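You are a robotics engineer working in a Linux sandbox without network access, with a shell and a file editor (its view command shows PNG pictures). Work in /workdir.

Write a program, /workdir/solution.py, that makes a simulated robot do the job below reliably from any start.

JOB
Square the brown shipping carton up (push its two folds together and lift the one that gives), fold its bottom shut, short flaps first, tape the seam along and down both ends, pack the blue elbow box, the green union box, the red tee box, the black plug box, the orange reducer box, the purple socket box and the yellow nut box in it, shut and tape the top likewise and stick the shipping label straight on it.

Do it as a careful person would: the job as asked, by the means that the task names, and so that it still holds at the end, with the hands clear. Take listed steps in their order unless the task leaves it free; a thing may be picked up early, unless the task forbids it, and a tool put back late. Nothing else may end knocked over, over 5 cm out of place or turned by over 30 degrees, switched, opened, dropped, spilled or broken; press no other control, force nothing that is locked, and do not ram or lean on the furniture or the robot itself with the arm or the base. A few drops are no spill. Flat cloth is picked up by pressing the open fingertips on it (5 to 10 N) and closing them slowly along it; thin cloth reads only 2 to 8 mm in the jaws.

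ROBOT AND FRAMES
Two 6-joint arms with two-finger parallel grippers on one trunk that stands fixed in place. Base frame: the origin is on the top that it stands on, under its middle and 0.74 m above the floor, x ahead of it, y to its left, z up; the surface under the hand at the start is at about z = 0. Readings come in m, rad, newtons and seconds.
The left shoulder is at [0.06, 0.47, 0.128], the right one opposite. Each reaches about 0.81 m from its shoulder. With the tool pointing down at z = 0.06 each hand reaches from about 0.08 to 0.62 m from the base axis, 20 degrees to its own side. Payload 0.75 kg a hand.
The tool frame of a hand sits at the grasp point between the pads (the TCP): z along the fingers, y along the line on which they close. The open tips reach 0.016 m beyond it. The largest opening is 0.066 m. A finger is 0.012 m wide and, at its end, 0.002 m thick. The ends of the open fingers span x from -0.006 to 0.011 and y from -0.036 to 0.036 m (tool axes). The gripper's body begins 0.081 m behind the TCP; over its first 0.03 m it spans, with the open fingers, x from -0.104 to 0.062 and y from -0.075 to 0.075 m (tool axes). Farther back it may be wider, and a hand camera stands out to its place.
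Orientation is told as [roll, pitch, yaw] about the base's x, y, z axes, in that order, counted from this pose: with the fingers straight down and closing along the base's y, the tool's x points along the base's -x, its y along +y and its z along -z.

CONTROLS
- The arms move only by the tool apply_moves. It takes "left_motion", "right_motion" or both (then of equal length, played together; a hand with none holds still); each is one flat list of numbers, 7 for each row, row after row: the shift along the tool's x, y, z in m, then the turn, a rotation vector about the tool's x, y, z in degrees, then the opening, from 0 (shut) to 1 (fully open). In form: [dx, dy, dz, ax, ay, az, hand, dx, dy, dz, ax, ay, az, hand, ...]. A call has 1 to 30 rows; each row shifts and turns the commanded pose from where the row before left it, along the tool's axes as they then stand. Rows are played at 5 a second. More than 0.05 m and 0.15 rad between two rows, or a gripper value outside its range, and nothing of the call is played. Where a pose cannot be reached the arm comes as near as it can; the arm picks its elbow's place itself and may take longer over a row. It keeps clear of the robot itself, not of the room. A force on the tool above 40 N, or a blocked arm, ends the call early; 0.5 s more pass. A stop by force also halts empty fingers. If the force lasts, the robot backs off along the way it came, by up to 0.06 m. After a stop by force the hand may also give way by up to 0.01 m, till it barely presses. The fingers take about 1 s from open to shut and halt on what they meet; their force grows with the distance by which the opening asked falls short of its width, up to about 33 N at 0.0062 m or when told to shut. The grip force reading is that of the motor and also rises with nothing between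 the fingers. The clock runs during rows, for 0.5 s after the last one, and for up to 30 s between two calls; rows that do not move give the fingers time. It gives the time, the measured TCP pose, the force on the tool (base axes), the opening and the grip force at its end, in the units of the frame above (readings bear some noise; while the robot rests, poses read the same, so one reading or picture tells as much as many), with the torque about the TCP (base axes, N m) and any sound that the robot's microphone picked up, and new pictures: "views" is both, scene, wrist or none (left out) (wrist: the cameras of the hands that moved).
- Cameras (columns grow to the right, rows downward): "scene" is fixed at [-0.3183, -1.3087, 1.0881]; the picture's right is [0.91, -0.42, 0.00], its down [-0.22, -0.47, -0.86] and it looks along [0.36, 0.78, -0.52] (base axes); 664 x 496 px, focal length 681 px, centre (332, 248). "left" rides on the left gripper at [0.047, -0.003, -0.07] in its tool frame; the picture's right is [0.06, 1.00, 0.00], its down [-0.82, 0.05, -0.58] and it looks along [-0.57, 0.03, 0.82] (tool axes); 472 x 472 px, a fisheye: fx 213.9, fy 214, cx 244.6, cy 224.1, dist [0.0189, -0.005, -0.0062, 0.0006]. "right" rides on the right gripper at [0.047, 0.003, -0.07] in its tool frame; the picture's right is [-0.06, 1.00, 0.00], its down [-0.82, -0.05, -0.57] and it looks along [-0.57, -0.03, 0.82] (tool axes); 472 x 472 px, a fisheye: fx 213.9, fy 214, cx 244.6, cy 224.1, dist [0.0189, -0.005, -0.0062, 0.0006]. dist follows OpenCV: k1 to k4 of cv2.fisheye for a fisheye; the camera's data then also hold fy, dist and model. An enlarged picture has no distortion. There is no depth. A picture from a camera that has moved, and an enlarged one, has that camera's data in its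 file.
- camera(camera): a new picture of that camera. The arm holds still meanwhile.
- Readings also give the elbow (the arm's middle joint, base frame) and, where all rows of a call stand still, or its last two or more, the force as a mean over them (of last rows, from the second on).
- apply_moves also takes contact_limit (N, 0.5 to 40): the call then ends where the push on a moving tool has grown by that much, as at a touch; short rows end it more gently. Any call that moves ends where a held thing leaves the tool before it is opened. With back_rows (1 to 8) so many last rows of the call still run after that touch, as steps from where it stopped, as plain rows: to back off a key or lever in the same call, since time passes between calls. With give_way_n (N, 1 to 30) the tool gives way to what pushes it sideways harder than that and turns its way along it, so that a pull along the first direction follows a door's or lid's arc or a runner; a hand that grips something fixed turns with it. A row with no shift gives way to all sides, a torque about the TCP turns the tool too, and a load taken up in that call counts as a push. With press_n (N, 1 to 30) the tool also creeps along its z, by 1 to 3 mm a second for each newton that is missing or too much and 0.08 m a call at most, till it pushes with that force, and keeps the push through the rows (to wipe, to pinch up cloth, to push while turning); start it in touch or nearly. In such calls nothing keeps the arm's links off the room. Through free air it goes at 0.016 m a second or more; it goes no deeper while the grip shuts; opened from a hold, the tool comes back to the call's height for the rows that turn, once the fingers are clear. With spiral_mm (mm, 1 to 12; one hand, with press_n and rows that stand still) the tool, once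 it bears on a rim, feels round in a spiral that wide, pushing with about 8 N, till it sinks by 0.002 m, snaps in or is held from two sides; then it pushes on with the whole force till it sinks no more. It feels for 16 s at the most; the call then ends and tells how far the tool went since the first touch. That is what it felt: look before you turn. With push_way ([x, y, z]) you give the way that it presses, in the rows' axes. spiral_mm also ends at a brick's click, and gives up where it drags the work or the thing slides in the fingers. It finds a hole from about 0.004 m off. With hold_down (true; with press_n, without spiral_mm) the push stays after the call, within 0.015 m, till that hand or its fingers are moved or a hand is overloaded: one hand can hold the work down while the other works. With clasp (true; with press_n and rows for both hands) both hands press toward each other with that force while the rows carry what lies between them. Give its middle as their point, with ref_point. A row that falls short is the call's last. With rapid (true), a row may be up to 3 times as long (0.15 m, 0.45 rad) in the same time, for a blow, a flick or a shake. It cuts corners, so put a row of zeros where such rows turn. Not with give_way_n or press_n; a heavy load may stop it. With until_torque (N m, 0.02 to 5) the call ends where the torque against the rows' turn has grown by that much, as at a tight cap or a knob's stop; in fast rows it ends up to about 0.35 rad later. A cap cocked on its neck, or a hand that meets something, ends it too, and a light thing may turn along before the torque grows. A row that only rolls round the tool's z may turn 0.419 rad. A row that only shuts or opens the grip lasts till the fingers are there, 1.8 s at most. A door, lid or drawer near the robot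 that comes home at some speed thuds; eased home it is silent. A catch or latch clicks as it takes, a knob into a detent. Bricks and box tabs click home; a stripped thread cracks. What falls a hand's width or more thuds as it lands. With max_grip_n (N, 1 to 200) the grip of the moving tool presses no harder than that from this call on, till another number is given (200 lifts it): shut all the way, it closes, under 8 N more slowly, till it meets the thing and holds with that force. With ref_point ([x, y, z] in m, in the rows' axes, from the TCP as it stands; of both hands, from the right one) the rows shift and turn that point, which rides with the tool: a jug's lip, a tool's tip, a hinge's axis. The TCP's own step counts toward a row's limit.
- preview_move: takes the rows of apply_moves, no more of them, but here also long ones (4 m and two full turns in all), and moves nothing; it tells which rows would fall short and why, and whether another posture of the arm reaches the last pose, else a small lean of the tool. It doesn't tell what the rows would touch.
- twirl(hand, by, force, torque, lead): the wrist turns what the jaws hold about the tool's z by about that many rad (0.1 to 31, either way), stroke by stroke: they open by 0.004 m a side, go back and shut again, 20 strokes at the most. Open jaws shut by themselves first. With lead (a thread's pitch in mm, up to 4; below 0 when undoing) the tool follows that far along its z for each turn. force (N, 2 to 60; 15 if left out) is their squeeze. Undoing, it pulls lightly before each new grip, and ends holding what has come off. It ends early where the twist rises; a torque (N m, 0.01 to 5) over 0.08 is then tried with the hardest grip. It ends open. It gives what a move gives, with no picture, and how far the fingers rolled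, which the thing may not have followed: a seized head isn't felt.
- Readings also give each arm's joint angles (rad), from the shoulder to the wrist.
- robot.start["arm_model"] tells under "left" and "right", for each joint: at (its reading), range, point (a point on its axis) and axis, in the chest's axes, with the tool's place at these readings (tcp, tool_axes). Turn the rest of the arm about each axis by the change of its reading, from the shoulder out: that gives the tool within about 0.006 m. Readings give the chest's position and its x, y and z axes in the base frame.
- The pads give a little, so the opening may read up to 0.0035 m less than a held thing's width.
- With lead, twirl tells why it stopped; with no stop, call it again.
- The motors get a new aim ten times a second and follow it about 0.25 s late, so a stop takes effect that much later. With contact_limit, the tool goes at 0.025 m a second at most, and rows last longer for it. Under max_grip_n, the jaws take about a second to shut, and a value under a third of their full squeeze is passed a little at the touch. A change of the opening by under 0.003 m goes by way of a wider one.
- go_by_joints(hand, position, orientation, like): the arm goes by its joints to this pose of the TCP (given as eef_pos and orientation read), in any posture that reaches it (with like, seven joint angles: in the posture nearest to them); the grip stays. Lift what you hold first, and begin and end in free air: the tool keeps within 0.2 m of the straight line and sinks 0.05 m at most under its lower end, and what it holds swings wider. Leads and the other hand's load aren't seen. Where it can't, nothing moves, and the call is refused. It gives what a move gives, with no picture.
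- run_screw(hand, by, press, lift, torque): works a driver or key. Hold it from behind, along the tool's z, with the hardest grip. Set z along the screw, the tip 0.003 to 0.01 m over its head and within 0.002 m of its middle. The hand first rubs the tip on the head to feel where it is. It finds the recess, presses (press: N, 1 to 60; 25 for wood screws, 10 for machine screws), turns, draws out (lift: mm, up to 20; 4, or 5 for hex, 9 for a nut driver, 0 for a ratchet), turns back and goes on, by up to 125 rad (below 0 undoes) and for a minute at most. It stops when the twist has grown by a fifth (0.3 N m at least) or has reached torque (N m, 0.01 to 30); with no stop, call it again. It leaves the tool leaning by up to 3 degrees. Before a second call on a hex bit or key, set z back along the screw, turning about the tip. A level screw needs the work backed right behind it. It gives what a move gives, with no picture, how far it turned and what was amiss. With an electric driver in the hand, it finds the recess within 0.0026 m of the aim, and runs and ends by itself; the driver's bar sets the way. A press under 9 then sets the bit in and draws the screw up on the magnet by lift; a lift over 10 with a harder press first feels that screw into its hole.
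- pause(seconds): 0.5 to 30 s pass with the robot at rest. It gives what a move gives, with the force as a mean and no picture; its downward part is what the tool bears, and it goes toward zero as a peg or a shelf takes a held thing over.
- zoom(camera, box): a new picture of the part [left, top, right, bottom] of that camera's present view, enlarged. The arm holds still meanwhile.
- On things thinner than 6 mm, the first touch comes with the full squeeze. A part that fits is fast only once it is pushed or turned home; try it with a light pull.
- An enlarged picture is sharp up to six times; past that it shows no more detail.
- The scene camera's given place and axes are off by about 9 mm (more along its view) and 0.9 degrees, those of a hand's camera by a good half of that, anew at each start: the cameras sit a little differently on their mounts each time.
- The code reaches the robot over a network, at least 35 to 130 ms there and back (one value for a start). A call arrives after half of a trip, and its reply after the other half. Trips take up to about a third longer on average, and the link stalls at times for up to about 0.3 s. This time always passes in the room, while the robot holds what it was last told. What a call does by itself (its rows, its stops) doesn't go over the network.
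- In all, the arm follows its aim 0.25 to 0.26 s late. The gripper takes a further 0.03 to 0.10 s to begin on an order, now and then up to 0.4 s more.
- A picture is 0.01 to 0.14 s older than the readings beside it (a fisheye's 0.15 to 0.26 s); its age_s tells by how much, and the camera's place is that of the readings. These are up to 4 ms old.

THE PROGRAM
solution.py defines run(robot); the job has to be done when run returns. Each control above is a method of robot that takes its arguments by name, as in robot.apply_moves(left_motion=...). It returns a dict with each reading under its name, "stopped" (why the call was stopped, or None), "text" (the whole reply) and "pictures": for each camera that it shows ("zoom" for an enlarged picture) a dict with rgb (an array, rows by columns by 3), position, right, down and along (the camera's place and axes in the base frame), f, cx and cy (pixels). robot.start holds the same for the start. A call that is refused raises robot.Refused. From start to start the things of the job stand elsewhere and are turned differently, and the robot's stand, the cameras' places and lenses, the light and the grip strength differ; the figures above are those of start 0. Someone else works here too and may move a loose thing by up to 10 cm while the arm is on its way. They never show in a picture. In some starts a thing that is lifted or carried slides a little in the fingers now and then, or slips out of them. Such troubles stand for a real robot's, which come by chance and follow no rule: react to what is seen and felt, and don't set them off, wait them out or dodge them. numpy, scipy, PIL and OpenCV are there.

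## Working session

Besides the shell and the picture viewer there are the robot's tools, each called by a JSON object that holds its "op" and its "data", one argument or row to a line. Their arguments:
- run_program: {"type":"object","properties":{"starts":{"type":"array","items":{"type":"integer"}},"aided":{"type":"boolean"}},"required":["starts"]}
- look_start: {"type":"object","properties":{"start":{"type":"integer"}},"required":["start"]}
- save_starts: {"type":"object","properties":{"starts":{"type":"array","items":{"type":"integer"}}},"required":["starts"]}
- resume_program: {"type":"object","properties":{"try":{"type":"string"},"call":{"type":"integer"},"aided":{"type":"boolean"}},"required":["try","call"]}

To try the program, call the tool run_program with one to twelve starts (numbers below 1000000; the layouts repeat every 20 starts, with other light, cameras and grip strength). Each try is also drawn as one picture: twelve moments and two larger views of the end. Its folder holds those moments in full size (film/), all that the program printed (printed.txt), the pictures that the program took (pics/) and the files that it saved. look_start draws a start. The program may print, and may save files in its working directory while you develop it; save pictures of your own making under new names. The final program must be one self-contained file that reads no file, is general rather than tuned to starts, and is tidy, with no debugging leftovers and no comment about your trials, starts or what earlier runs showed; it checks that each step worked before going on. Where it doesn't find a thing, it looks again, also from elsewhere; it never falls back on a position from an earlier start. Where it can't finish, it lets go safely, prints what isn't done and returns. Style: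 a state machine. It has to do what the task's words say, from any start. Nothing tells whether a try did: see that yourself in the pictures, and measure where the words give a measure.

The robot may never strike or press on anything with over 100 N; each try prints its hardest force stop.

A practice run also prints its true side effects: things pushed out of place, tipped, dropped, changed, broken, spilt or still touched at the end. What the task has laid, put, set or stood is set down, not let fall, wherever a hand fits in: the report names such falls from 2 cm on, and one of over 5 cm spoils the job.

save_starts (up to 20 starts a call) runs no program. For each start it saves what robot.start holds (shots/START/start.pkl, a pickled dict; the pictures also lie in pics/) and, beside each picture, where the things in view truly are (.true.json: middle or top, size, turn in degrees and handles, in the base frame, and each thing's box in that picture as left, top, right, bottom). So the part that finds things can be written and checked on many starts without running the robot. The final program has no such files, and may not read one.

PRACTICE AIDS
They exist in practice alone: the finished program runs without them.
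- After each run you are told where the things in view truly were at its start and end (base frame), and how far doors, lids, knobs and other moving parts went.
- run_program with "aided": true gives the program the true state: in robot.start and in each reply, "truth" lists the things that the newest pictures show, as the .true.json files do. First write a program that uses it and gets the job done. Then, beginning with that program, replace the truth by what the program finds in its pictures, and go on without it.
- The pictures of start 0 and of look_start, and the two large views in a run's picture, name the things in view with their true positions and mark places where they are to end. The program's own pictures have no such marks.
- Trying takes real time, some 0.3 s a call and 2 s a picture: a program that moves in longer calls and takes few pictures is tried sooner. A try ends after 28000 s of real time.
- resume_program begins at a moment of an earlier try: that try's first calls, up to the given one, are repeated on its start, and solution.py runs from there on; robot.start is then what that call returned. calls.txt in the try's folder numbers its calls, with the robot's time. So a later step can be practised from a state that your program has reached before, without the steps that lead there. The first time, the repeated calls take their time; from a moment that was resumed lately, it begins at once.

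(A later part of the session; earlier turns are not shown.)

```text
truly, parts that move: brown shipping carton left wall turns from 90 (shut) to 0 (open) degrees: 2 at the start, 2 to 2 on the way, 2 at the end; brown shipping carton left top flap turns from 90 (shut) to 0 (open) degrees: 0 at the start, 0 to 0 on the way, 0 at the end; brown shipping carton left bottom flap turns from 90 (shut) to 0 (open) degrees: 0 at the start, 0 to 0 on the way, 0 at the end; brown shipping carton front top flap turns from 90 (shut) to 0 (open) degrees: 0 at the start, 0 to 0 on the way, 0 at the end; brown shipping carton front bottom flap turns from 90 (shut) to 0 (open) degrees: 0 at the start, 0 to 0 on the way, 0 at the end; brown shipping carton back wall turns from 90 (shut) to 0 (open) degrees: 178 at the start, 178 to 178 on the way, 178 at the end; brown shipping carton back bottom flap turns from 90 (shut) to 0 (open) degrees: 0 at the start, 0 to 0 on the way, 0 at the end; brown shipping carton right bottom flap turns from 90 (shut) to 0 (open) degrees: -0 at the start, -0 to -0 on the way, -0 at the end
gun now [ 337 -429   29] 22.0 0 fallen False real 164
dropped 1 [ 518 -343   91] 113.0 90
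take_gun: the gun slipped out of the fingers
Not done: square the carton, fold the bottom, tape the bottom, pack the boxes, fold the top, tape the top, stick the label on straight and flat, put the tape gun back

start 3: the program ran to its end; ended at 388 s after 209 calls; force stops 0; side effects: none; picture: runs/096_start3/film.png
truly, at the start (base frame, m): brown shipping carton middle [0.335, 0.054, 0.002], turned -92.0 degrees; blue elbow box middle [0.09, 0.319, 0.018], turned -146.0 degrees; brown shipping carton inside top [0.29, 0.056, 0.079], turned -92.0 degrees; green union box middle [0.424, 0.428, 0.018], turned -91.0 degrees; red tee box middle [0.394, 0.314, 0.018], turned 160.0 degrees; black plug box middle [0.165, 0.222, 0.018], turned 73.0 degrees; orange reducer box middle [0.187, 0.328, 0.018], turned 77.0 degrees; purple socket box middle [0.071, 0.217, 0.018], turned 2.0 degrees; yellow nut box middle [0.252, 0.241, 0.018], turned 55.0 degrees; shipping label middle [0.227, -0.267, 0.075], turned -106.0 degrees; brown shipping carton front bottom flap middle [0.246, 0.058, 0.002], turned to 0.0 degrees (shut 90.0, open 0.0); brown shipping carton back wall middle [0.329, -0.095, 0.011], turned to 178.0 degrees (shut 90.0, open 0.0); brown shipping carton left bottom flap middle [0.252, 0.093, 0.008], turned to 0.0 degrees (shut 90.0, open 0.0); brown shipping carton back bottom flap middle [0.24, -0.092, 0.011], turned to 0.0 degrees (shut 90.0, open 0.0); brown shipping carton left wall middle [0.336, 0.089, 0.008], turned to 2.0 degrees (shut 90.0, open 0.0); brown shipping carton front top flap middle [0.424, 0.051, 0.002], turned to 0.0 degrees (shut 90.0, open 0.0)
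truly, at the end (base frame, m): blue elbow box middle [0.09, 0.319, 0.018], turned -146.0 degrees; brown shipping carton inside top [0.282, 0.131, 0.079], turned -95.0 degrees; green union box middle [0.424, 0.428, 0.018], turned -91.0 degrees; red tee box middle [0.394, 0.314, 0.018], turned 160.0 degrees; black plug box middle [0.165, 0.222, 0.018], turned 73.0 degrees; orange reducer box middle [0.187, 0.328, 0.018], turned 77.0 degrees; purple socket box middle [0.071, 0.217, 0.018], turned 2.0 degrees; yellow nut box middle [0.254, 0.276, 0.018], turned 64.0 degrees; shipping label middle [0.227, -0.267, 0.075], turned -106.0 degrees; label feeder middle [0.252, -0.274, 0.038], turned -106.0 degrees; red tape gun middle [0.309, -0.159, 0.087], turned -170.0 degrees; brown shipping carton left wall middle [0.329, 0.162, 0.008], turned to 2.0 degrees (shut 90.0, open 0.0); brown shipping carton left bottom flap middle [0.245, 0.169, 0.008], turned to 0.0 degrees (shut 90.0, open 0.0); brown shipping carton left top flap middle [0.414, 0.154, 0.008], turned to 0.0 degrees (shut 90.0, open 0.0); brown shipping carton front bottom flap middle [0.238, 0.135, 0.002], turned to 0.0 degrees (shut 90.0, open 0.0); brown shipping carton front top flap middle [0.415, 0.119, 0.002], turned to 0.0 degrees (shut 90.0, open 0.0)
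truly, parts that move: brown shipping carton front bottom flap turns from 90 (shut) to 0 (open) degrees: 0 at the start, 0 to 0 on the way, 0 at the end; brown shipping carton back wall turns from 90 (shut) to 0 (open) degrees: 178 at the start, 178 to 178 on the way, 178 at the end; brown shipping carton left bottom flap turns from 90 (shut) to 0 (open) degrees: 0 at the start, 0 to 0 on the way, 0 at the end; brown shipping carton back bottom flap turns from 90 (shut) to 0 (open) degrees: 0 at the start, 0 to 0 on the way, 0 at the end; brown shipping carton left wall turns from 90 (shut) to 0 (open) degrees: 2 at the start, 2 to 2 on the way, 2 at the end; brown shipping carton front top flap turns from 90 (shut) to 0 (open) degrees: 0 at the start, 0 to 0 on the way, 0 at the end; brown shipping carton back top flap turns from 90 (shut) to 0 (open) degrees: 0 at the start, 0 to 0 on the way, 0 at the end; brown shipping carton left top flap turns from 90 (shut) to 0 (open) degrees: 0 at the start, 0 to 0 on the way, 0 at the end
gun now [ 467 -445   29] 5.0 0 fallen False real 155
dropped 0 [ 484 -417  120] 84.0 80
take_gun: the gun slipped out of the fingers
gun now [ 466 -447   29] 25.0 0 fallen False real 313
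dropped 0 [ 404 -354   93] 116.0 90
take_gun: the gun slipped out of the fingers
Not done: square the carton, fold the bottom, tape the bottom, pack the boxes, fold the top, tape the top, stick the label on straight and flat, put the tape gun back

start 4: the program ran to its end; ended at 214 s after 101 calls; force stops 0; side effects: none; picture: runs/096_start4/film.png
truly, at the start (base frame, m): brown shipping carton middle [0.308, 0.052, 0.002], turned -83.0 degrees; blue elbow box middle [0.357, 0.365, 0.018], turned 173.0 degrees; brown shipping carton inside top [0.263, 0.047, 0.079], turned -83.0 degrees; green union box middle [0.259, 0.45, 0.018], turned -59.0 degrees; red tee box middle [0.125, 0.249, 0.018], turned -162.0 degrees; black plug box middle [0.062, 0.328, 0.018], turned -2.0 degrees; orange reducer box middle [0.221, 0.338, 0.018], turned -26.0 degrees; purple socket box middle [0.484, 0.371, 0.018], turned -23.0 degrees; yellow nut box middle [0.349, 0.243, 0.018], turned 74.0 degrees; shipping label middle [0.102, -0.268, 0.075], turned -58.0 degrees; red tape gun middle [0.375, -0.471, 0.029], turned -7.0 degrees; label feeder middle [0.124, -0.254, 0.038], turned -58.0 degrees; brown shipping carton right wall middle [0.329, -0.132, 0.004], turned to 2.0 degrees (shut 90.0, open 0.0); brown shipping carton right top flap middle [0.413, -0.122, 0.004], turned to -0.0 degrees (shut 90.0, open 0.0); brown shipping carton right bottom flap middle [0.245, -0.141, 0.004], turned to -0.0 degrees (shut 90.0, open 0.0); brown shipping carton back wall middle [0.325, -0.097, 0.011], turned to 178.0 degrees (shut 90.0, open 0.0)
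truly, at the end (base frame, m): brown shipping carton middle [0.308, 0.052, 0.002], turned -83.0 degrees; blue elbow box middle [0.357, 0.365, 0.018], turned 173.0 degrees; brown shipping carton inside top [0.263, 0.047, 0.079], turned -83.0 degrees; green union box middle [0.259, 0.45, 0.018], turned -59.0 degrees; red tee box middle [0.125, 0.249, 0.018], turned -162.0 degrees; black plug box middle [0.062, 0.328, 0.018], turned -2.0 degrees; orange reducer box middle [0.221, 0.338, 0.018], turned -26.0 degrees; purple socket box middle [0.484, 0.371, 0.018], turned -23.0 degrees; yellow nut box middle [0.349, 0.243, 0.018], turned 74.0 degrees; shipping label middle [0.102, -0.268, 0.075], turned -58.0 degrees; red tape gun middle [0.33, -0.457, 0.049], turned 36.0 degrees; label feeder middle [0.124, -0.254, 0.038], turned -58.0 degrees; brown shipping carton right wall middle [0.329, -0.132, 0.004], turned to 2.0 degrees (shut 90.0, open 0.0); brown shipping carton right bottom flap middle [0.245, -0.141, 0.004], turned to -0.0 degrees (shut 90.0, open 0.0); brown shipping carton right top flap middle [0.413, -0.122, 0.004], turned to -0.0 degrees (shut 90.0, open 0.0); brown shipping carton left top flap middle [0.388, 0.097, 0.008], turned to 0.0 degrees (shut 90.0, open 0.0)
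truly, parts that move: brown shipping carton right wall turns from 90 (shut) to 0 (open) degrees: 2 at the start, 2 to 2 on the way, 2 at the end; brown shipping carton right top flap turns from 90 (shut) to 0 (open) degrees: -0 at the start, -0 to -0 on the way, -0 at the end; brown shipping carton right bottom flap turns from 90 (shut) to 0 (open) degrees: -0 at the start, -0 to -0 on the way, -0 at the end; brown shipping carton back wall turns from 90 (shut) to 0 (open) degrees: 178 at the start, 178 to 178 on the way, 178 at the end; brown shipping carton left top flap turns from 90 (shut) to 0 (open) degrees: 0 at the start, 0 to 0 on the way, 0 at the end; brown shipping carton left wall turns from 90 (shut) to 0 (open) degrees: 2 at the start, 2 to 2 on the way, 2 at the end; brown shipping carton left bottom flap turns from 90 (shut) to 0 (open) degrees: 0 at the start, 0 to 0 on the way, 0 at the end; brown shipping carton front bottom flap turns from 90 (shut) to 0 (open) degrees: 0 at the start, 0 to 0 on the way, 0 at the end
gun now [ 375 -471   29] -7.0 0 fallen False real 157
dropped 0 [ 441 -439   87] 58.0 90
take_gun: the gun slipped out of the fingers
right_gun: the right arm has no way to do this
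right_gun: the right arm has no way to do this
right_gun: the right arm has no way to do this
Not done: square the carton, fold the bottom, tape the bottom, pack the boxes, fold the top, tape the top, stick the label on straight and flat, put the tape gun back

start 5: the program ran to its end; ended at 444 s after 257 calls; force stops 0; side effects: none; picture: runs/096_start5/film.png
truly, at the start (base frame, m): brown shipping carton middle [0.374, 0.078, 0.002], turned -87.0 degrees; blue elbow box middle [0.114, 0.024, 0.018], turned 70.0 degrees; brown shipping carton inside top [0.329, 0.076, 0.079], turned -87.0 degrees; green union box middle [0.146, 0.151, 0.018], turned -47.0 degrees; red tee box middle [0.539, 0.394, 0.018], turned -82.0 degrees; black plug box middle [0.371, 0.35, 0.018], turned -35.0 degrees; orange reducer box middle [0.14, 0.275, 0.018], turned 74.0 degrees; purple socket box middle [0.265, 0.276, 0.018], turned 42.0 degrees; yellow nut box middle [0.257, 0.497, 0.018], turned 90.0 degrees; shipping label middle [0.322, -0.246, 0.075], turned -90.0 degrees; red tape gun middle [0.351, -0.431, 0.029], turned 7.0 degrees; label feeder middle [0.348, -0.247, 0.038], turned -90.0 degrees; brown shipping carton left wall middle [0.372, 0.113, 0.008], turned to 2.0 degrees (shut 90.0, open 0.0); brown shipping carton left bottom flap middle [0.287, 0.11, 0.008], turned to 0.0 degrees (shut 90.0, open 0.0); orange t-shirt middle [0.23, -0.793, 0.026]; brown shipping carton left top flap middle [0.457, 0.117, 0.008], turned to 0.0 degrees (shut 90.0, open 0.0)
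truly, at the end (base frame, m): brown shipping carton middle [0.374, 0.078, 0.002], turned -87.0 degrees; blue elbow box middle [0.114, 0.024, 0.018], turned 70.0 degrees; brown shipping carton inside top [0.329, 0.076, 0.079], turned -87.0 degrees; green union box middle [0.146, 0.151, 0.018], turned -47.0 degrees; red tee box middle [0.539, 0.394, 0.018], turned -82.0 degrees; black plug box middle [0.371, 0.35, 0.018], turned -35.0 degrees; orange reducer box middle [0.14, 0.275, 0.018], turned 74.0 degrees; purple socket box middle [0.265, 0.276, 0.018], turned 42.0 degrees; yellow nut box middle [0.257, 0.497, 0.018], turned 90.0 degrees; shipping label middle [0.315, -0.248, 0.075], turned -97.0 degrees; red tape gun middle [0.35, -0.43, 0.087], turned 30.0 degrees; label feeder middle [0.341, -0.251, 0.038], turned -97.0 degrees; brown shipping carton left wall middle [0.372, 0.113, 0.008], turned to 2.0 degrees (shut 90.0, open 0.0); brown shipping carton right bottom flap middle [0.297, -0.11, 0.004], turned to -0.0 degrees (shut 90.0, open 0.0); brown shipping carton left bottom flap middle [0.287, 0.11, 0.008], turned to 0.0 degrees (shut 90.0, open 0.0); brown shipping carton left top flap middle [0.457, 0.117, 0.008], turned to 0.0 degrees (shut 90.0, open 0.0)
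truly, parts that move: brown shipping carton left wall turns from 90 (shut) to 0 (open) degrees: 2 at the start, 2 to 2 on the way, 2 at the end; brown shipping carton left bottom flap turns from 90 (shut) to 0 (open) degrees: 0 at the start, 0 to 0 on the way, 0 at the end; brown shipping carton left top flap turns from 90 (shut) to 0 (open) degrees: 0 at the start, 0 to 0 on the way, 0 at the end; brown shipping carton right top flap turns from 90 (shut) to 0 (open) degrees: -0 at the start, -0 to -0 on the way, -0 at the end; brown shipping carton front bottom flap turns from 90 (shut) to 0 (open) degrees: 0 at the start, 0 to 0 on the way, 0 at the end; brown shipping carton front top flap turns from 90 (shut) to 0 (open) degrees: 0 at the start, 0 to 0 on the way, 0 at the end; brown shipping carton back bottom flap turns from 90 (shut) to 0 (open) degrees: 0 at the start, 0 to 0 on the way, 0 at the end; brown shipping carton back wall turns from 90 (shut) to 0 (open) degrees: 178 at the start, 178 to 178 on the way, 178 at the end
gun now [ 351 -431   29] 7.0 0 fallen False real 146
dropped 0 [ 460 -348   95] 52.0 90
take_gun: the gun slipped out of the fingers
right_gun: the gun is not to be seen
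Not done: square the carton, fold the bottom, tape the bottom, pack the boxes, fold the top, tape the top, stick the label on straight and flat, put the tape gun back

start 6: the program ran to its end; ended at 196 s after 97 calls; force stops 0; side effects: none; picture: runs/096_start6/film.png
truly, at the start (base frame, m): brown shipping carton middle [0.349, 0.099, 0.002], turned -98.0 degrees; blue elbow box middle [0.578, 0.348, 0.018], turned -56.0 degrees; brown shipping carton inside top [0.305, 0.105, 0.079], turned -98.0 degrees; green union box middle [0.316, 0.399, 0.018], turned 119.0 degrees; red tee box middle [0.453, 0.318, 0.018], turned -164.0 degrees; black plug box middle [0.194, 0.311, 0.018], turned -46.0 degrees; orange reducer box middle [0.17, 0.091, 0.018], turned 84.0 degrees; purple socket box middle [0.362, 0.3, 0.018], turned 101.0 degrees; yellow nut box middle [0.232, 0.419, 0.018], turned 61.0 degrees; shipping label middle [0.237, -0.243, 0.075], turned -84.0 degrees; red tape gun middle [0.355, -0.391, 0.029], turned 1.0 degrees; label feeder middle [0.262, -0.24, 0.038], turned -84.0 degrees; orange t-shirt middle [0.23, -0.793, 0.026]; brown shipping carton left bottom flap middle [0.27, 0.146, 0.008], turned to 0.0 degrees (shut 90.0, open 0.0); brown shipping carton left wall middle [0.354, 0.134, 0.008], turned to 2.0 degrees (shut 90.0, open 0.0); brown shipping carton right top flap middle [0.407, -0.096, 0.004], turned to -0.0 degrees (shut 90.0, open 0.0)
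truly, at the end (base frame, m): brown shipping carton middle [0.349, 0.099, 0.002], turned -98.0 degrees; blue elbow box middle [0.578, 0.348, 0.018], turned -56.0 degrees; brown shipping carton inside top [0.305, 0.105, 0.079], turned -98.0 degrees; green union box middle [0.316, 0.399, 0.018], turned 119.0 degrees; red tee box middle [0.453, 0.318, 0.018], turned -164.0 degrees; black plug box middle [0.194, 0.311, 0.018], turned -46.0 degrees; orange reducer box middle [0.17, 0.091, 0.018], turned 84.0 degrees; purple socket box middle [0.362, 0.3, 0.018], turned 101.0 degrees; yellow nut box middle [0.232, 0.419, 0.018], turned 61.0 degrees; shipping label middle [0.237, -0.243, 0.075], turned -84.0 degrees; red tape gun middle [0.484, -0.463, 0.049], turned 96.0 degrees; label feeder middle [0.262, -0.24, 0.038], turned -84.0 degrees; brown shipping carton left wall middle [0.354, 0.134, 0.008], turned to 2.0 degrees (shut 90.0, open 0.0); brown shipping carton left bottom flap middle [0.27, 0.146, 0.008], turned to 0.0 degrees (shut 90.0, open 0.0); brown shipping carton left top flap middle [0.438, 0.122, 0.008], turned to 0.0 degrees (shut 90.0, open 0.0); brown shipping carton front bottom flap middle [0.261, 0.112, 0.002], turned to 0.0 degrees (shut 90.0, open 0.0)
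truly, parts that move: brown shipping carton left bottom flap turns from 90 (shut) to 0 (open) degrees: 0 at the start, 0 to 0 on the way, 0 at the end; brown shipping carton left wall turns from 90 (shut) to 0 (open) degrees: 2 at the start, 2 to 2 on the way, 2 at the end; brown shipping carton right top flap turns from 90 (shut) to 0 (open) degrees: -0 at the start, -0 to -0 on the way, -0 at the end; brown shipping carton left top flap turns from 90 (shut) to 0 (open) degrees: 0 at the start, 0 to 0 on the way, 0 at the end; brown shipping carton front bottom flap turns from 90 (shut) to 0 (open) degrees: 0 at the start, 0 to 0 on the way, 0 at the end; brown shipping carton front top flap turns from 90 (shut) to 0 (open) degrees: 0 at the start, 0 to 0 on the way, 0 at the end; brown shipping carton back wall turns from 90 (shut) to 0 (open) degrees: 178 at the start, 178 to 178 on the way, 178 at the end; brown shipping carton back bottom flap turns from 90 (shut) to 0 (open) degrees: 0 at the start, 0 to 0 on the way, 0 at the end
gun now [ 355 -391   29] 1.0 0 fallen False real 154
dropped 0 [ 497 -392   70] 117.0 90
take_gun: the gun slipped out of the fingers
right_gun: the right arm has no way to do this
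right_gun: the right arm has no way to do this
right_gun: the right arm has no way to do this
Not done: square the carton, fold the bottom, tape the bottom, pack the boxes, fold the top, tape the top, stick the label on straight and flat, put the tape gun back

start 7: the program ran to its end; ended at 185 s after 97 calls; force stops 0; side effects: none; picture: runs/096_start7/film.png
truly, at the start (base frame, m): brown shipping carton middle [0.316, 0.112, 0.002], turned -82.0 degrees; blue elbow box middle [0.144, 0.215, 0.018], turned -134.0 degrees; brown shipping carton inside top [0.272, 0.105, 0.079], turned -82.0 degrees; green union box middle [0.438, 0.267, 0.018], turned -160.0 degrees; red tee box middle [0.499, 0.354, 0.018], turned 154.0 degrees; black plug box middle [0.404, 0.491, 0.018], turned 49.0 degrees; orange reducer box middle [0.1, 0.298, 0.018], turned -158.0 degrees; purple socket box middle [0.275, 0.377, 0.018], turned 20.0 degrees; yellow nut box middle [0.305, 0.284, 0.018], turned -18.0 degrees; shipping label middle [0.214, -0.229, 0.075], turned -85.0 degrees; red tape gun middle [0.377, -0.402, 0.029], turned 4.0 degrees; label feeder middle [0.24, -0.227, 0.038], turned -85.0 degrees; brown shipping carton left wall middle [0.312, 0.146, 0.008], turned to 2.0 degrees (shut 90.0, open 0.0); brown shipping carton left bottom flap middle [0.228, 0.135, 0.008], turned to 0.0 degrees (shut 90.0, open 0.0); brown shipping carton left top flap middle [0.396, 0.158, 0.008], turned to 0.0 degrees (shut 90.0, open 0.0); brown shipping carton front bottom flap middle [0.229, 0.099, 0.002], turned to 0.0 degrees (shut 90.0, open 0.0)
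truly, at the end (base frame, m): brown shipping carton middle [0.316, 0.112, 0.002], turned -82.0 degrees; blue elbow box middle [0.144, 0.215, 0.018], turned -134.0 degrees; brown shipping carton inside top [0.272, 0.105, 0.079], turned -82.0 degrees; green union box middle [0.438, 0.267, 0.018], turned -160.0 degrees; red tee box middle [0.499, 0.354, 0.018], turned 154.0 degrees; black plug box middle [0.404, 0.491, 0.018], turned 49.0 degrees; orange reducer box middle [0.1, 0.298, 0.018], turned -158.0 degrees; purple socket box middle [0.275, 0.377, 0.018], turned 20.0 degrees; yellow nut box middle [0.305, 0.284, 0.018], turned -18.0 degrees; shipping label middle [0.214, -0.229, 0.075], turned -85.0 degrees; red tape gun middle [0.537, -0.461, 0.049], turned 126.0 degrees; label feeder middle [0.24, -0.227, 0.038], turned -85.0 degrees; brown shipping carton left top flap middle [0.396, 0.158, 0.008], turned to 0.0 degrees (shut 90.0, open 0.0); brown shipping carton left wall middle [0.312, 0.146, 0.008], turned to 2.0 degrees (shut 90.0, open 0.0); brown shipping carton front top flap middle [0.404, 0.124, 0.002], turned to 0.0 degrees (shut 90.0, open 0.0); brown shipping carton left bottom flap middle [0.228, 0.135, 0.008], turned to 0.0 degrees (shut 90.0, open 0.0)
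truly, parts that move: brown shipping carton left wall turns from 90 (shut) to 0 (open) degrees: 2 at the start, 2 to 2 on the way, 2 at the end; brown shipping carton left bottom flap turns from 90 (shut) to 0 (open) degrees: 0 at the start, 0 to 0 on the way, 0 at the end; brown shipping carton left top flap turns from 90 (shut) to 0 (open) degrees: 0 at the start, 0 to 0 on the way, 0 at the end; brown shipping carton front bottom flap turns from 90 (shut) to 0 (open) degrees: 0 at the start, 0 to 0 on the way, 0 at the end; brown shipping carton front top flap turns from 90 (shut) to 0 (open) degrees: 0 at the start, 0 to 0 on the way, 0 at the end; brown shipping carton back wall turns from 90 (shut) to 0 (open) degrees: 178 at the start, 178 to 178 on the way, 178 at the end; brown shipping carton right wall turns from 90 (shut) to 0 (open) degrees: 2 at the start, 2 to 2 on the way, 2 at the end; brown shipping carton right bottom flap turns from 90 (shut) to 0 (open) degrees: -0 at the start, -0 to -0 on the way, -0 at the end
gun now [ 377 -402   29] 4.0 0 fallen False real 160
dropped 0 [ 537 -461   49] 126.0 90
take_gun: the gun slipped out of the fingers
right_gun: the right arm has no way to do this
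right_gun: the right arm has no way to do this
right_gun: the right arm has no way to do this
Not done: square the carton, fold the bottom, tape the bottom, pack the boxes, fold the top, tape the top, stick the label on straight and flat, put the tape gun back

start 8: the program ran to its end; ended at 346 s after 182 calls; force stops 0; side effects: none; picture: runs/096_start8/film.png
truly, at the start (base frame, m): brown shipping carton middle [0.359, 0.103, 0.002], turned -95.0 degrees; blue elbow box middle [0.235, 0.339, 0.018], turned 86.0 degrees; brown shipping carton inside top [0.315, 0.107, 0.079], turned -95.0 degrees; green union box middle [0.453, 0.286, 0.018], turned -178.0 degrees; red tee box middle [0.574, 0.31, 0.018], turned 158.0 degrees; black plug box middle [0.256, 0.484, 0.018], turned 179.0 degrees; orange reducer box middle [0.102, 0.188, 0.018], turned -174.0 degrees; purple socket box middle [0.365, 0.495, 0.018], turned 124.0 degrees; yellow nut box middle [0.337, 0.311, 0.018], turned -133.0 degrees; shipping label middle [0.272, -0.227, 0.075], turned -84.0 degrees; brown shipping carton back bottom flap middle [0.257, -0.038, 0.011], turned to 0.0 degrees (shut 90.0, open 0.0); brown shipping carton back wall middle [0.346, -0.046, 0.011], turned to 178.0 degrees (shut 90.0, open 0.0); brown shipping carton front bottom flap middle [0.271, 0.111, 0.002], turned to 0.0 degrees (shut 90.0, open 0.0); brown shipping carton left bottom flap middle [0.278, 0.146, 0.008], turned to 0.0 degrees (shut 90.0, open 0.0); brown shipping carton left wall middle [0.362, 0.138, 0.008], turned to 2.0 degrees (shut 90.0, open 0.0); brown shipping carton back top flap middle [0.434, -0.054, 0.011], turned to 0.0 degrees (shut 90.0, open 0.0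)
truly, at the end (base frame, m): blue elbow box middle [0.23, 0.345, 0.018], turned 83.0 degrees; brown shipping carton inside top [0.276, 0.203, 0.079], turned -62.0 degrees; green union box middle [0.45, 0.343, 0.018], turned 151.0 degrees; red tee box middle [0.574, 0.31, 0.018], turned 158.0 degrees; black plug box middle [0.256, 0.484, 0.018], turned 179.0 degrees; orange reducer box middle [0.102, 0.188, 0.018], turned -174.0 degrees; purple socket box middle [0.365, 0.495, 0.018], turned 124.0 degrees; yellow nut box middle [0.31, 0.369, 0.018], turned -155.0 degrees; shipping label middle [0.272, -0.227, 0.075], turned -84.0 degrees; brown shipping carton front bottom flap middle [0.237, 0.182, 0.002], turned to 0.0 degrees (shut 90.0, open 0.0); brown shipping carton left bottom flap middle [0.223, 0.215, 0.008], turned to 0.0 degrees (shut 90.0, open 0.0); brown shipping carton back bottom flap middle [0.308, 0.05, 0.011], turned to 0.0 degrees (shut 90.0, open 0.0); brown shipping carton left wall middle [0.298, 0.255, 0.008], turned to 2.0 degrees (shut 90.0, open 0.0); brown shipping carton back wall middle [0.386, 0.092, 0.011], turned to 178.0 degrees (shut 90.0, open 0.0); brown shipping carton right bottom flap middle [0.328, 0.021, 0.004], turned to -0.0 degrees (shut 90.0, open 0.0); brown shipping carton right wall middle [0.403, 0.061, 0.004], turned to 2.0 degrees (shut 90.0, open 0.0)
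truly, parts that move: brown shipping carton back bottom flap turns from 90 (shut) to 0 (open) degrees: 0 at the start, 0 to 0 on the way, 0 at the end; brown shipping carton back wall turns from 90 (shut) to 0 (open) degrees: 178 at the start, 178 to 178 on the way, 178 at the end; brown shipping carton front bottom flap turns from 90 (shut) to 0 (open) degrees: 0 at the start, 0 to 0 on the way, 0 at the end; brown shipping carton left bottom flap turns from 90 (shut) to 0 (open) degrees: 0 at the start, 0 to 0 on the way, 0 at the end; brown shipping carton left wall turns from 90 (shut) to 0 (open) degrees: 2 at the start, 2 to 2 on the way, 2 at the end; brown shipping carton back top flap turns from 90 (shut) to 0 (open) degrees: 0 at the start, 0 to 0 on the way, 0 at the end; brown shipping carton left top flap turns from 90 (shut) to 0 (open) degrees: 0 at the start, 0 to 0 on the way, -0 at the end; brown shipping carton front top flap turns from 90 (shut) to 0 (open) degrees: 0 at the start, 0 to 0 on the way, 0 at the end
gun now [ 476 -427   29] -9.0 0 fallen False real 161
dropped 0 [ 420 -396  101] 126.0 90
take_gun: the gun slipped out of the fingers
gun now [ 480 -428   29] -11.0 0 fallen False real 278
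dropped 0 [ 423 -350  103] 91.0 90
take_gun: the gun slipped out of the fingers
gun now [ 479 -421   29] -17.0 0 fallen False real 508
Not done: square the carton, fold the bottom, tape the bottom, pack the boxes, fold the top, tape the top, stick the label on straight and flat

start 9: the program ran to its end; ended at 306 s after 166 calls; force stops 2, the hardest at 40 N; side effects: none; picture: runs/096_start9/film.png
truly, at the start (base frame, m): brown shipping carton middle [0.369, 0.089, 0.002], turned -98.0 degrees; blue elbow box middle [0.298, 0.318, 0.018], turned 89.0 degrees; brown shipping carton inside top [0.324, 0.095, 0.079], turned -98.0 degrees; green union box middle [0.243, 0.453, 0.018], turned -90.0 degrees; red tee box middle [0.523, 0.339, 0.018], turned -179.0 degrees; black plug box middle [0.377, 0.307, 0.018], turned -127.0 degrees; orange reducer box middle [0.45, 0.423, 0.018], turned -51.0 degrees; purple socket box middle [0.125, 0.21, 0.018], turned 145.0 degrees; yellow nut box middle [0.174, 0.36, 0.018], turned -12.0 degrees; shipping label middle [0.255, -0.223, 0.075], turned -104.0 degrees; red tape gun middle [0.357, -0.44, 0.029], turned -7.0 degrees; label feeder middle [0.28, -0.229, 0.038], turned -104.0 degrees; brown shipping carton left bottom flap middle [0.289, 0.136, 0.008], turned to 0.0 degrees (shut 90.0, open 0.0); orange t-shirt middle [0.23, -0.793, 0.026]; brown shipping carton left wall middle [0.373, 0.124, 0.008], turned to 2.0 degrees (shut 90.0, open 0.0); brown shipping carton right top flap middle [0.426, -0.106, 0.004], turned to -0.0 degrees (shut 90.0, open 0.0)
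truly, at the end (base frame, m): brown shipping carton middle [0.369, 0.089, 0.002], turned -98.0 degrees; blue elbow box middle [0.298, 0.318, 0.018], turned 89.0 degrees; brown shipping carton inside top [0.324, 0.095, 0.079], turned -98.0 degrees; green union box middle [0.243, 0.453, 0.018], turned -90.0 degrees; red tee box middle [0.523, 0.339, 0.018], turned -179.0 degrees; black plug box middle [0.377, 0.307, 0.018], turned -127.0 degrees; orange reducer box middle [0.45, 0.423, 0.018], turned -51.0 degrees; purple socket box middle [0.125, 0.21, 0.018], turned 145.0 degrees; yellow nut box middle [0.174, 0.36, 0.018], turned -12.0 degrees; shipping label middle [0.254, -0.223, 0.075], turned -104.0 degrees; red tape gun middle [0.386, -0.259, 0.072], turned -40.0 degrees; label feeder middle [0.28, -0.229, 0.038], turned -104.0 degrees; brown shipping carton left bottom flap middle [0.289, 0.136, 0.008], turned to 0.0 degrees (shut 90.0, open 0.0); brown shipping carton left wall middle [0.373, 0.124, 0.008], turned to 2.0 degrees (shut 90.0, open 0.0); brown shipping carton left top flap middle [0.458, 0.112, 0.008], turned to 0.0 degrees (shut 90.0, open 0.0); brown shipping carton right top flap middle [0.426, -0.106, 0.004], turned to -0.0 degrees (shut 90.0, open 0.0)
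truly, parts that move: brown shipping carton left bottom flap turns from 90 (shut) to 0 (open) degrees: 0 at the start, 0 to 0 on the way, 0 at the end; brown shipping carton left wall turns from 90 (shut) to 0 (open) degrees: 2 at the start, 2 to 2 on the way, 2 at the end; brown shipping carton right top flap turns from 90 (shut) to 0 (open) degrees: -0 at the start, -0 to -0 on the way, -0 at the end; brown shipping carton left top flap turns from 90 (shut) to 0 (open) degrees: 0 at the start, 0 to 0 on the way, 0 at the end; brown shipping carton front bottom flap turns from 90 (shut) to 0 (open) degrees: 0 at the start, 0 to 0 on the way, 0 at the end; brown shipping carton front top flap turns from 90 (shut) to 0 (open) degrees: 0 at the start, 0 to 0 on the way, 0 at the end; brown shipping carton back wall turns from 90 (shut) to 0 (open) degrees: 178 at the start, 178 to 178 on the way, 178 at the end; brown shipping carton back bottom flap turns from 90 (shut) to 0 (open) degrees: 0 at the start, 0 to 0 on the way, 0 at the end
gun now [ 357 -440   29] -7.0 0 fallen False real 154
dropped 0 [ 428 -369  101] 145.0 94
take_gun: the gun slipped out of the fingers
right_gun: an arm met something on its way
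right_gun: an arm met something on its way
gun now [ 355 -440   29] -5.0 0 fallen False real 344
dropped 0 [ 437 -344   89] 41.0 90
take_gun: the gun slipped out of the fingers
right_gun: the right arm has no way to do this
right_gun: the right arm has no way to do this
right_gun: the right arm has no way to do this
Not done: square the carton, fold the bottom, tape the bottom, pack the boxes, fold the top, tape the top, stick the label on straight and flat, put the tape gun back

start 10: the program ran to its end; ended at 210 s after 100 calls; force stops 0; side effects: none; picture: runs/096_start10/film.png
truly, at the start (base frame, m): brown shipping carton middle [0.381, 0.106, 0.002], turned -90.0 degrees; blue elbow box middle [0.335, 0.287, 0.018], turned -140.0 degrees; brown shipping carton inside top [0.336, 0.106, 0.079], turned -90.0 degrees; green union box middle [0.29, 0.414, 0.018], turned -81.0 degrees; red tee box middle [0.549, 0.378, 0.018], turned -123.0 degrees; black plug box middle [0.473, 0.454, 0.018], turned -174.0 degrees; orange reducer box middle [0.16, 0.297, 0.018], turned 15.0 degrees; purple socket box middle [0.225, 0.388, 0.018], turned 87.0 degrees; yellow nut box middle [0.174, 0.169, 0.018], turned -85.0 degrees; shipping label middle [0.243, -0.218, 0.075], turned -113.0 degrees; red tape gun middle [0.361, -0.424, 0.029], turned 5.0 degrees; label feeder middle [0.267, -0.228, 0.038], turned -113.0 degrees; brown shipping carton left wall middle [0.381, 0.141, 0.008], turned to 2.0 degrees (shut 90.0, open 0.0); brown shipping carton left bottom flap middle [0.296, 0.142, 0.008], turned to 0.0 degrees (shut 90.0, open 0.0); brown shipping carton left top flap middle [0.466, 0.141, 0.008], turned to 0.0 degrees (shut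 90.0, open 0.0); brown shipping carton front bottom flap middle [0.292, 0.106, 0.002], turned to 0.0 degrees (shut 90.0, open 0.0)
truly, at the end (base frame, m): brown shipping carton middle [0.381, 0.106, 0.002], turned -90.0 degrees; blue elbow box middle [0.335, 0.287, 0.018], turned -140.0 degrees; brown shipping carton inside top [0.336, 0.106, 0.079], turned -90.0 degrees; green union box middle [0.29, 0.414, 0.018], turned -81.0 degrees; red tee box middle [0.549, 0.378, 0.018], turned -123.0 degrees; black plug box middle [0.473, 0.454, 0.018], turned -174.0 degrees; orange reducer box middle [0.16, 0.297, 0.018], turned 15.0 degrees; purple socket box middle [0.225, 0.388, 0.018], turned 87.0 degrees; yellow nut box middle [0.174, 0.169, 0.018], turned -85.0 degrees; shipping label middle [0.243, -0.218, 0.075], turned -113.0 degrees; red tape gun middle [0.452, -0.412, 0.049], turned 45.0 degrees; label feeder middle [0.267, -0.228, 0.038], turned -113.0 degrees; brown shipping carton left wall middle [0.381, 0.141, 0.008], turned to 2.0 degrees (shut 90.0, open 0.0); brown shipping carton left bottom flap middle [0.296, 0.142, 0.008], turned to 0.0 degrees (shut 90.0, open 0.0); brown shipping carton left top flap middle [0.466, 0.141, 0.008], turned to 0.0 degrees (shut 90.0, open 0.0); brown shipping carton front bottom flap middle [0.292, 0.106, 0.002], turned to 0.0 degrees (shut 90.0, open 0.0)
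truly, parts that move: brown shipping carton left wall turns from 90 (shut) to 0 (open) degrees: 2 at the start, 2 to 2 on the way, 2 at the end; brown shipping carton left bottom flap turns from 90 (shut) to 0 (open) degrees: 0 at the start, 0 to 0 on the way, 0 at the end; brown shipping carton left top flap turns from 90 (shut) to 0 (open) degrees: 0 at the start, 0 to 0 on the way, 0 at the end; brown shipping carton front bottom flap turns from 90 (shut) to 0 (open) degrees: 0 at the start, 0 to 0 on the way, 0 at the end; brown shipping carton front top flap turns from 90 (shut) to 0 (open) degrees: 0 at the start, 0 to 0 on the way, 0 at the end; brown shipping carton back wall turns from 90 (shut) to 0 (open) degrees: 178 at the start, 178 to 178 on the way, 178 at the end; brown shipping carton back bottom flap turns from 90 (shut) to 0 (open) degrees: 0 at the start, 0 to 0 on the way, 0 at the end; brown shipping carton right wall turns from 90 (shut) to 0 (open) degrees: 2 at the start, 2 to 2 on the way, 2 at the end
gun now [ 361 -424   29] 5.0 0 fallen False real 163
dropped 0 [ 507 -417   97] 76.0 90
take_gun: the gun slipped out of the fingers
right_gun: the right arm has no way to do this
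right_gun: the right arm has no way to do this
right_gun: the right arm has no way to do this
Not done: square the carton, fold the bottom, tape the bottom, pack the boxes, fold the top, tape the top, stick the label on straight and flat, put the tape gun back

start 11: the program ran to its end; ended at 188 s after 99 calls; force stops 0; side effects: none; picture: runs/096_start11/film.png
truly, at the start (base frame, m): brown shipping carton middle [0.348, 0.081, 0.002], turned -84.0 degrees; blue elbow box middle [0.357, 0.284, 0.018], turned -81.0 degrees; brown shipping carton inside top [0.303, 0.077, 0.079], turned -84.0 degrees; green union box middle [0.266, 0.449, 0.018], turned -173.0 degrees; red tee box middle [0.135, 0.048, 0.018], turned 167.0 degrees; black plug box middle [0.233, 0.343, 0.018], turned 175.0 degrees; orange reducer box middle [0.547, 0.212, 0.018], turned -9.0 degrees; purple socket box middle [0.142, 0.165, 0.018], turned 52.0 degrees; yellow nut box middle [0.454, 0.305, 0.018], turned 163.0 degrees; shipping label middle [0.372, -0.276, 0.075], turned -101.0 degrees; red tape gun middle [0.455, -0.487, 0.029], turned 1.0 degrees; label feeder middle [0.398, -0.281, 0.038], turned -101.0 degrees; brown shipping carton left wall middle [0.344, 0.116, 0.008], turned to 2.0 degrees (shut 90.0, open 0.0); brown shipping carton left bottom flap middle [0.26, 0.108, 0.008], turned to 0.0 degrees (shut 90.0, open 0.0); brown shipping carton left top flap middle [0.429, 0.125, 0.008], turned to 0.0 degrees (shut 90.0, open 0.0); brown shipping carton front bottom flap middle [0.259, 0.073, 0.002], turned to 0.0 degrees (shut 90.0, open 0.0)
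truly, at the end (base frame, m): brown shipping carton middle [0.348, 0.081, 0.002], turned -84.0 degrees; blue elbow box middle [0.357, 0.284, 0.018], turned -81.0 degrees; brown shipping carton inside top [0.303, 0.077, 0.079], turned -84.0 degrees; green union box middle [0.266, 0.449, 0.018], turned -173.0 degrees; red tee box middle [0.135, 0.048, 0.018], turned 167.0 degrees; black plug box middle [0.233, 0.343, 0.018], turned 175.0 degrees; orange reducer box middle [0.547, 0.212, 0.018], turned -9.0 degrees; purple socket box middle [0.142, 0.165, 0.018], turned 52.0 degrees; yellow nut box middle [0.454, 0.305, 0.018], turned 163.0 degrees; shipping label middle [0.372, -0.276, 0.075], turned -101.0 degrees; red tape gun middle [0.459, -0.457, 0.049], turned 79.0 degrees; label feeder middle [0.398, -0.281, 0.038], turned -101.0 degrees; brown shipping carton left top flap middle [0.429, 0.125, 0.008], turned to 0.0 degrees (shut 90.0, open 0.0); brown shipping carton left wall middle [0.344, 0.116, 0.008], turned to 2.0 degrees (shut 90.0, open 0.0); brown shipping carton left bottom flap middle [0.26, 0.108, 0.008], turned to 0.0 degrees (shut 90.0, open 0.0); brown shipping carton right wall middle [0.366, -0.103, 0.004], turned to 2.0 degrees (shut 90.0, open 0.0)
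truly, parts that move: brown shipping carton left wall turns from 90 (shut) to 0 (open) degrees: 2 at the start, 2 to 2 on the way, 2 at the end; brown shipping carton left bottom flap turns from 90 (shut) to 0 (open) degrees: 0 at the start, 0 to 0 on the way, 0 at the end; brown shipping carton left top flap turns from 90 (shut) to 0 (open) degrees: 0 at the start, 0 to 0 on the way, 0 at the end; brown shipping carton front bottom flap turns from 90 (shut) to 0 (open) degrees: 0 at the start, 0 to 0 on the way, 0 at the end; brown shipping carton front top flap turns from 90 (shut) to 0 (open) degrees: 0 at the start, 0 to 0 on the way, 0 at the end; brown shipping carton right wall turns from 90 (shut) to 0 (open) degrees: 2 at the start, 2 to 2 on the way, 2 at the end; brown shipping carton right bottom flap turns from 90 (shut) to 0 (open) degrees: -0 at the start, -0 to -0 on the way, -0 at the end; brown shipping carton back bottom flap turns from 90 (shut) to 0 (open) degrees: 0 at the start, 0 to 0 on the way, 0 at the end
gun now [ 455 -487   29] 1.0 0 fallen False real 154
dropped 0 [ 459 -457   49] 79.0 90
take_gun: the gun slipped out of the fingers
right_gun: the right arm has no way to do this
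right_gun: the right arm has no way to do this
right_gun: the right arm has no way to do this
Not done: square the carton, fold the bottom, tape the bottom, pack the boxes, fold the top, tape the top, stick the label on straight and flat, put the tape gun back
```

```bash
cd /workdir; for s in 0 1 2 3 4 5 9; do echo "--- $s"; grep -A200 -m1 "slipped" runs/096_start$s/log.txt | grep -v "=====\|^#[0-9]* t[0-9]*  *\(open\|leave\|down\)" | grep "gun \[\|TROUBLE\|shift\|STOP\|go r.*(" | cut -c1-170 | head -14; done
```

```text
--- 0
#69 t147 TROUBLE _drop:19 :: the gun slipped out of the fingers
#75 t154    found gun [ 438 -176   49] [ 68. -90. -22.]
#78 t166    gun [ 438 -177   49] [ 67. -89. -22.] [[0.458, -0.364, 0.087], 90.0, 90]
#78 t166 TROUBLE choose:1276 < prepare:1890 < shift_gun:2880 < do_right_gun:3438 :: the right arm has no way to do this
#85 t173    gun [ 438 -176   49] [ 67. -89. -22.] [[0.458, -0.364, 0.087], 90.0, 90]
#85 t173 TROUBLE choose:1276 < prepare:1890 < shift_gun:2880 < do_right_gun:3438 :: the right arm has no way to do this
#92 t180    gun [ 438 -176   48] [ 67. -89. -22.] [[0.458, -0.364, 0.087], 90.0, 90]
#92 t180 TROUBLE choose:1276 < prepare:1890 < shift_gun:2880 < do_right_gun:3438 :: the right arm has no way to do this
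--- 1
#78 t177 TROUBLE _drop:19 :: the gun slipped out of the fingers
#90 t191    found gun [ 424 -196   50] [-10. -91. -22.]
#90 t191    gun [ 422 -199   52] [ -9. -90. -21.] [[0.416, -0.196, 0.051], -8.0, 90]
#90 t191 TROUBLE choose:1276 < prepare:1890 < shift_gun:2880 < do_right_gun:3438 :: the right arm has no way to do this
#97 t202    gun [ 422 -199   52] [ -8. -91. -20.] [[0.416, -0.196, 0.051], -8.0, 90]
#97 t202 TROUBLE choose:1276 < prepare:1890 < shift_gun:2880 < do_right_gun:3438 :: the right arm has no way to do this
#104 t208    gun [ 422 -199   52] [ -8. -91. -20.] [[0.416, -0.196, 0.051], -8.0, 90]
#104 t208 TROUBLE choose:1276 < prepare:1890 < shift_gun:2880 < do_right_gun:3438 :: the right arm has no way to do this
--- 2
#71 t160 TROUBLE _drop:19 :: the gun slipped out of the fingers
#76 t166    found gun [ 449 -129   85] [113. -88.  47.]
#79 t177    gun [ 449 -129   85] [113. -88.  47.] [[0.518, -0.343, 0.088], 113.0, 90]
#79 t177   go r -2.32 [(1, 0, 0), -25, 1] q[ 0.6 -0.2  2.5 -0.2 -0.4  0.9]
#88 t190    shift  r[ 4 -6  3] w22 
#94 t197    gun [ 462 -134   84] [ 90. -88.  49.] [[0.461, -0.133, 0.087], 91.0, 90]
#94 t197   go r -2.32 [(1, 0, 0), -25, 0] q[ 1.  -0.1  2.3 -1.9  0.7 -0.1]
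#103 t210    shift  r[ 1 -2 -1] w22 
#109 t218    gun [ 465 -135   82] [ 92. -86.  48.] [[0.461, -0.135, 0.087], 91.0, 90]
#109 t218   go r -2.32 [(1, 0, 0), -25, 0] q[ 1.  -0.1  2.3 -1.9  0.7 -0.1]
#116 t231    shift  r[-1 -2 -1] w22 
#122 t240    gun [ 465 -139   81] [ 92. -86.  48.] [[0.461, -0.139, 0.087], 91.0, 90]
#122 t240   go r -2.31 [(1, 0, 0), -25, 0] q[ 1.  -0.1  2.3 -1.9  0.7 -0.1]
#131 t253    shift  r[-1 -2 -1] w22 
--- 3
#74 t157 TROUBLE _drop:19 :: the gun slipped out of the fingers
#83 t173    found gun [ 513 -319   80] [ 55. -87.  48.]
#83 t173    gun [ 513 -319   81] [ 55. -87.  48.] [[0.488, -0.413, 0.104], 85.0, 80]
#83 t173   go r -0.06 [(0, 20, 1), -50, 1] q[ 0.5 -0.3  2.3 -1.   0.5  2.2]
#92 t197    shift  r[2 2 0] w22 
#119 t249 TROUBLE _drop:19 :: the gun slipped out of the fingers
#124 t254    found gun [ 311 -169   87] [173. -92.  49.]
#127 t261    gun [ 311 -169   88] [172. -92.  49.] [[0.309, -0.165, 0.087], 174.0, 90]
#127 t261   go r -3.40 [(1, 100, 0), 0, 1] q[ 0.1  0.2  2.5  1.7  1.5 -2. ]
#131 t266    found gun [ 312 -167   86] [173. -92.  48.]
#133 t266    found gun [ 310 -168   87] [172. -92.  49.]
#136 t280    shift  r[2 0 3] w22 
#142 t287    gun [ 312 -167   84] [-173.  -90.   49.] [[0.308, -0.164, 0.087], -172.0, 90]
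#142 t287   go r -3.33 [(1, 100, 0), -25, 1] q[ 0.2  0.3  1.8  1.2  1.6 -1.4]
--- 4
#71 t171 TROUBLE _drop:19 :: the gun slipped out of the fingers
#78 t182    found gun [ 332 -452   43] [ 37. -89. -21.]
#81 t188    gun [ 334 -454   48] [ 37. -90. -22.] [[0.33, -0.457, 0.049], 36.0, 90]
#81 t188 TROUBLE choose:1276 < prepare:1890 < shift_gun:2880 < do_right_gun:3438 :: the right arm has no way to do this
#88 t196    gun [ 334 -454   48] [ 37. -90. -22.] [[0.33, -0.457, 0.049], 36.0, 90]
#88 t196 TROUBLE choose:1276 < prepare:1890 < shift_gun:2880 < do_right_gun:3438 :: the right arm has no way to do this
#95 t203    gun [ 334 -454   48] [ 37. -90. -23.] [[0.33, -0.457, 0.049], 36.0, 90]
#95 t203 TROUBLE choose:1276 < prepare:1890 < shift_gun:2880 < do_right_gun:3438 :: the right arm has no way to do this
--- 5
#71 t147 TROUBLE _drop:19 :: the gun slipped out of the fingers
#164 t280 TROUBLE inspect:1831 < do_right_gun:3435 :: the gun is not to be seen
#180 t306    found gun [ 470 -273   80] [-24. -89.  48.]
#182 t306    gun [ 471 -273   79] [-24. -89.  49.] [[0.466, -0.271, 0.087], -23.0, 90]
#182 t306   go r -2.44 [(1, -60, 0), -155, 1] q[-0.  -0.3  2.6  1.8  0.8  0.1]
#186 t315    found gun [ 462 -308   63] [-19. -23.  24.]
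#188 t315   go r -3.78 [(1, -100, 0), -50, 1] q[ 0.9  0.1  1.8  2.6 -1.4  1.1]
#194 t335    shift  r[1 3 1] w22 
#201 t347    gun [ 464 -305   85] [-10. -89.  49.] [[0.464, -0.301, 0.087], -10.0, 90]
#201 t347   go r -1.77 [(1, -60, 1), -155, 1] q[-0.3 -0.1  2.4  1.4  1.2  0.1]
#210 t362    shift  r[3 1 1] w22 
#216 t372    gun [ 355 -425   83] [ 32. -90.  49.] [[0.355, -0.421, 0.087], 32.0, 90]
#216 t372   go r -1.64 [(1, -60, 1), -25, 0] q[ 1.3 -0.2  2.5 -1.1  1.6  0. ]
#223 t386    shift  r[-1 -1 -2] w22 
--- 9
#68 t141 TROUBLE _drop:19 :: the gun slipped out of the fingers
#71 t146     apply_moves STOP stopped in row 10 (right hand): the force on the tool passed its limit at 40 N (the readings are from after the stop); the commanded pose is
#72 t148 TROUBLE run_plan:1425 < <genexpr>:1407 < travel:1407 < go:1791 < face:1812 < inspect:1824 :: an arm met something on its way
#75 t152     apply_moves STOP stopped in row 7 (right hand): the force on the tool passed its limit at 40 N (the readings are from after the stop); the commanded pose is 
#76 t153 TROUBLE run_plan:1425 < <genexpr>:1407 < travel:1407 < go:1791 < face:1812 < inspect:1824 :: an arm met something on its way
#85 t163    found gun [ 299 -191   95] [173.  -7.  -1.]
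#85 t163    gun [ 295 -196  102] [175.  -0.  -0.] [[0.285, -0.198, 0.105], 173.0, 1]
#85 t163   go r -0.06 [(0, 60, 1), 0, 0] q[ 0.7  0.2  1.4  0.   1.5 -2.3]
#89 t177    found gun [ 292 -195  102] [173.   3.  -2.]
#95 t193    shift  r[-1  2  2] w20 
#101 t199    gun [ 362 -439   29] [50.  0. -1.] [[0.351, -0.44, 0.029], 51.0, 0]
#101 t199   go r 0.98 [(0, 0, 1), 0, 0] q[-0.1 -0.2  2.2  0.   1.2 -1. ]
#108 t213    shift  r[-1  0 -1] w21 
#136 t266 TROUBLE _drop:19 :: the gun slipped out of the fingers
```

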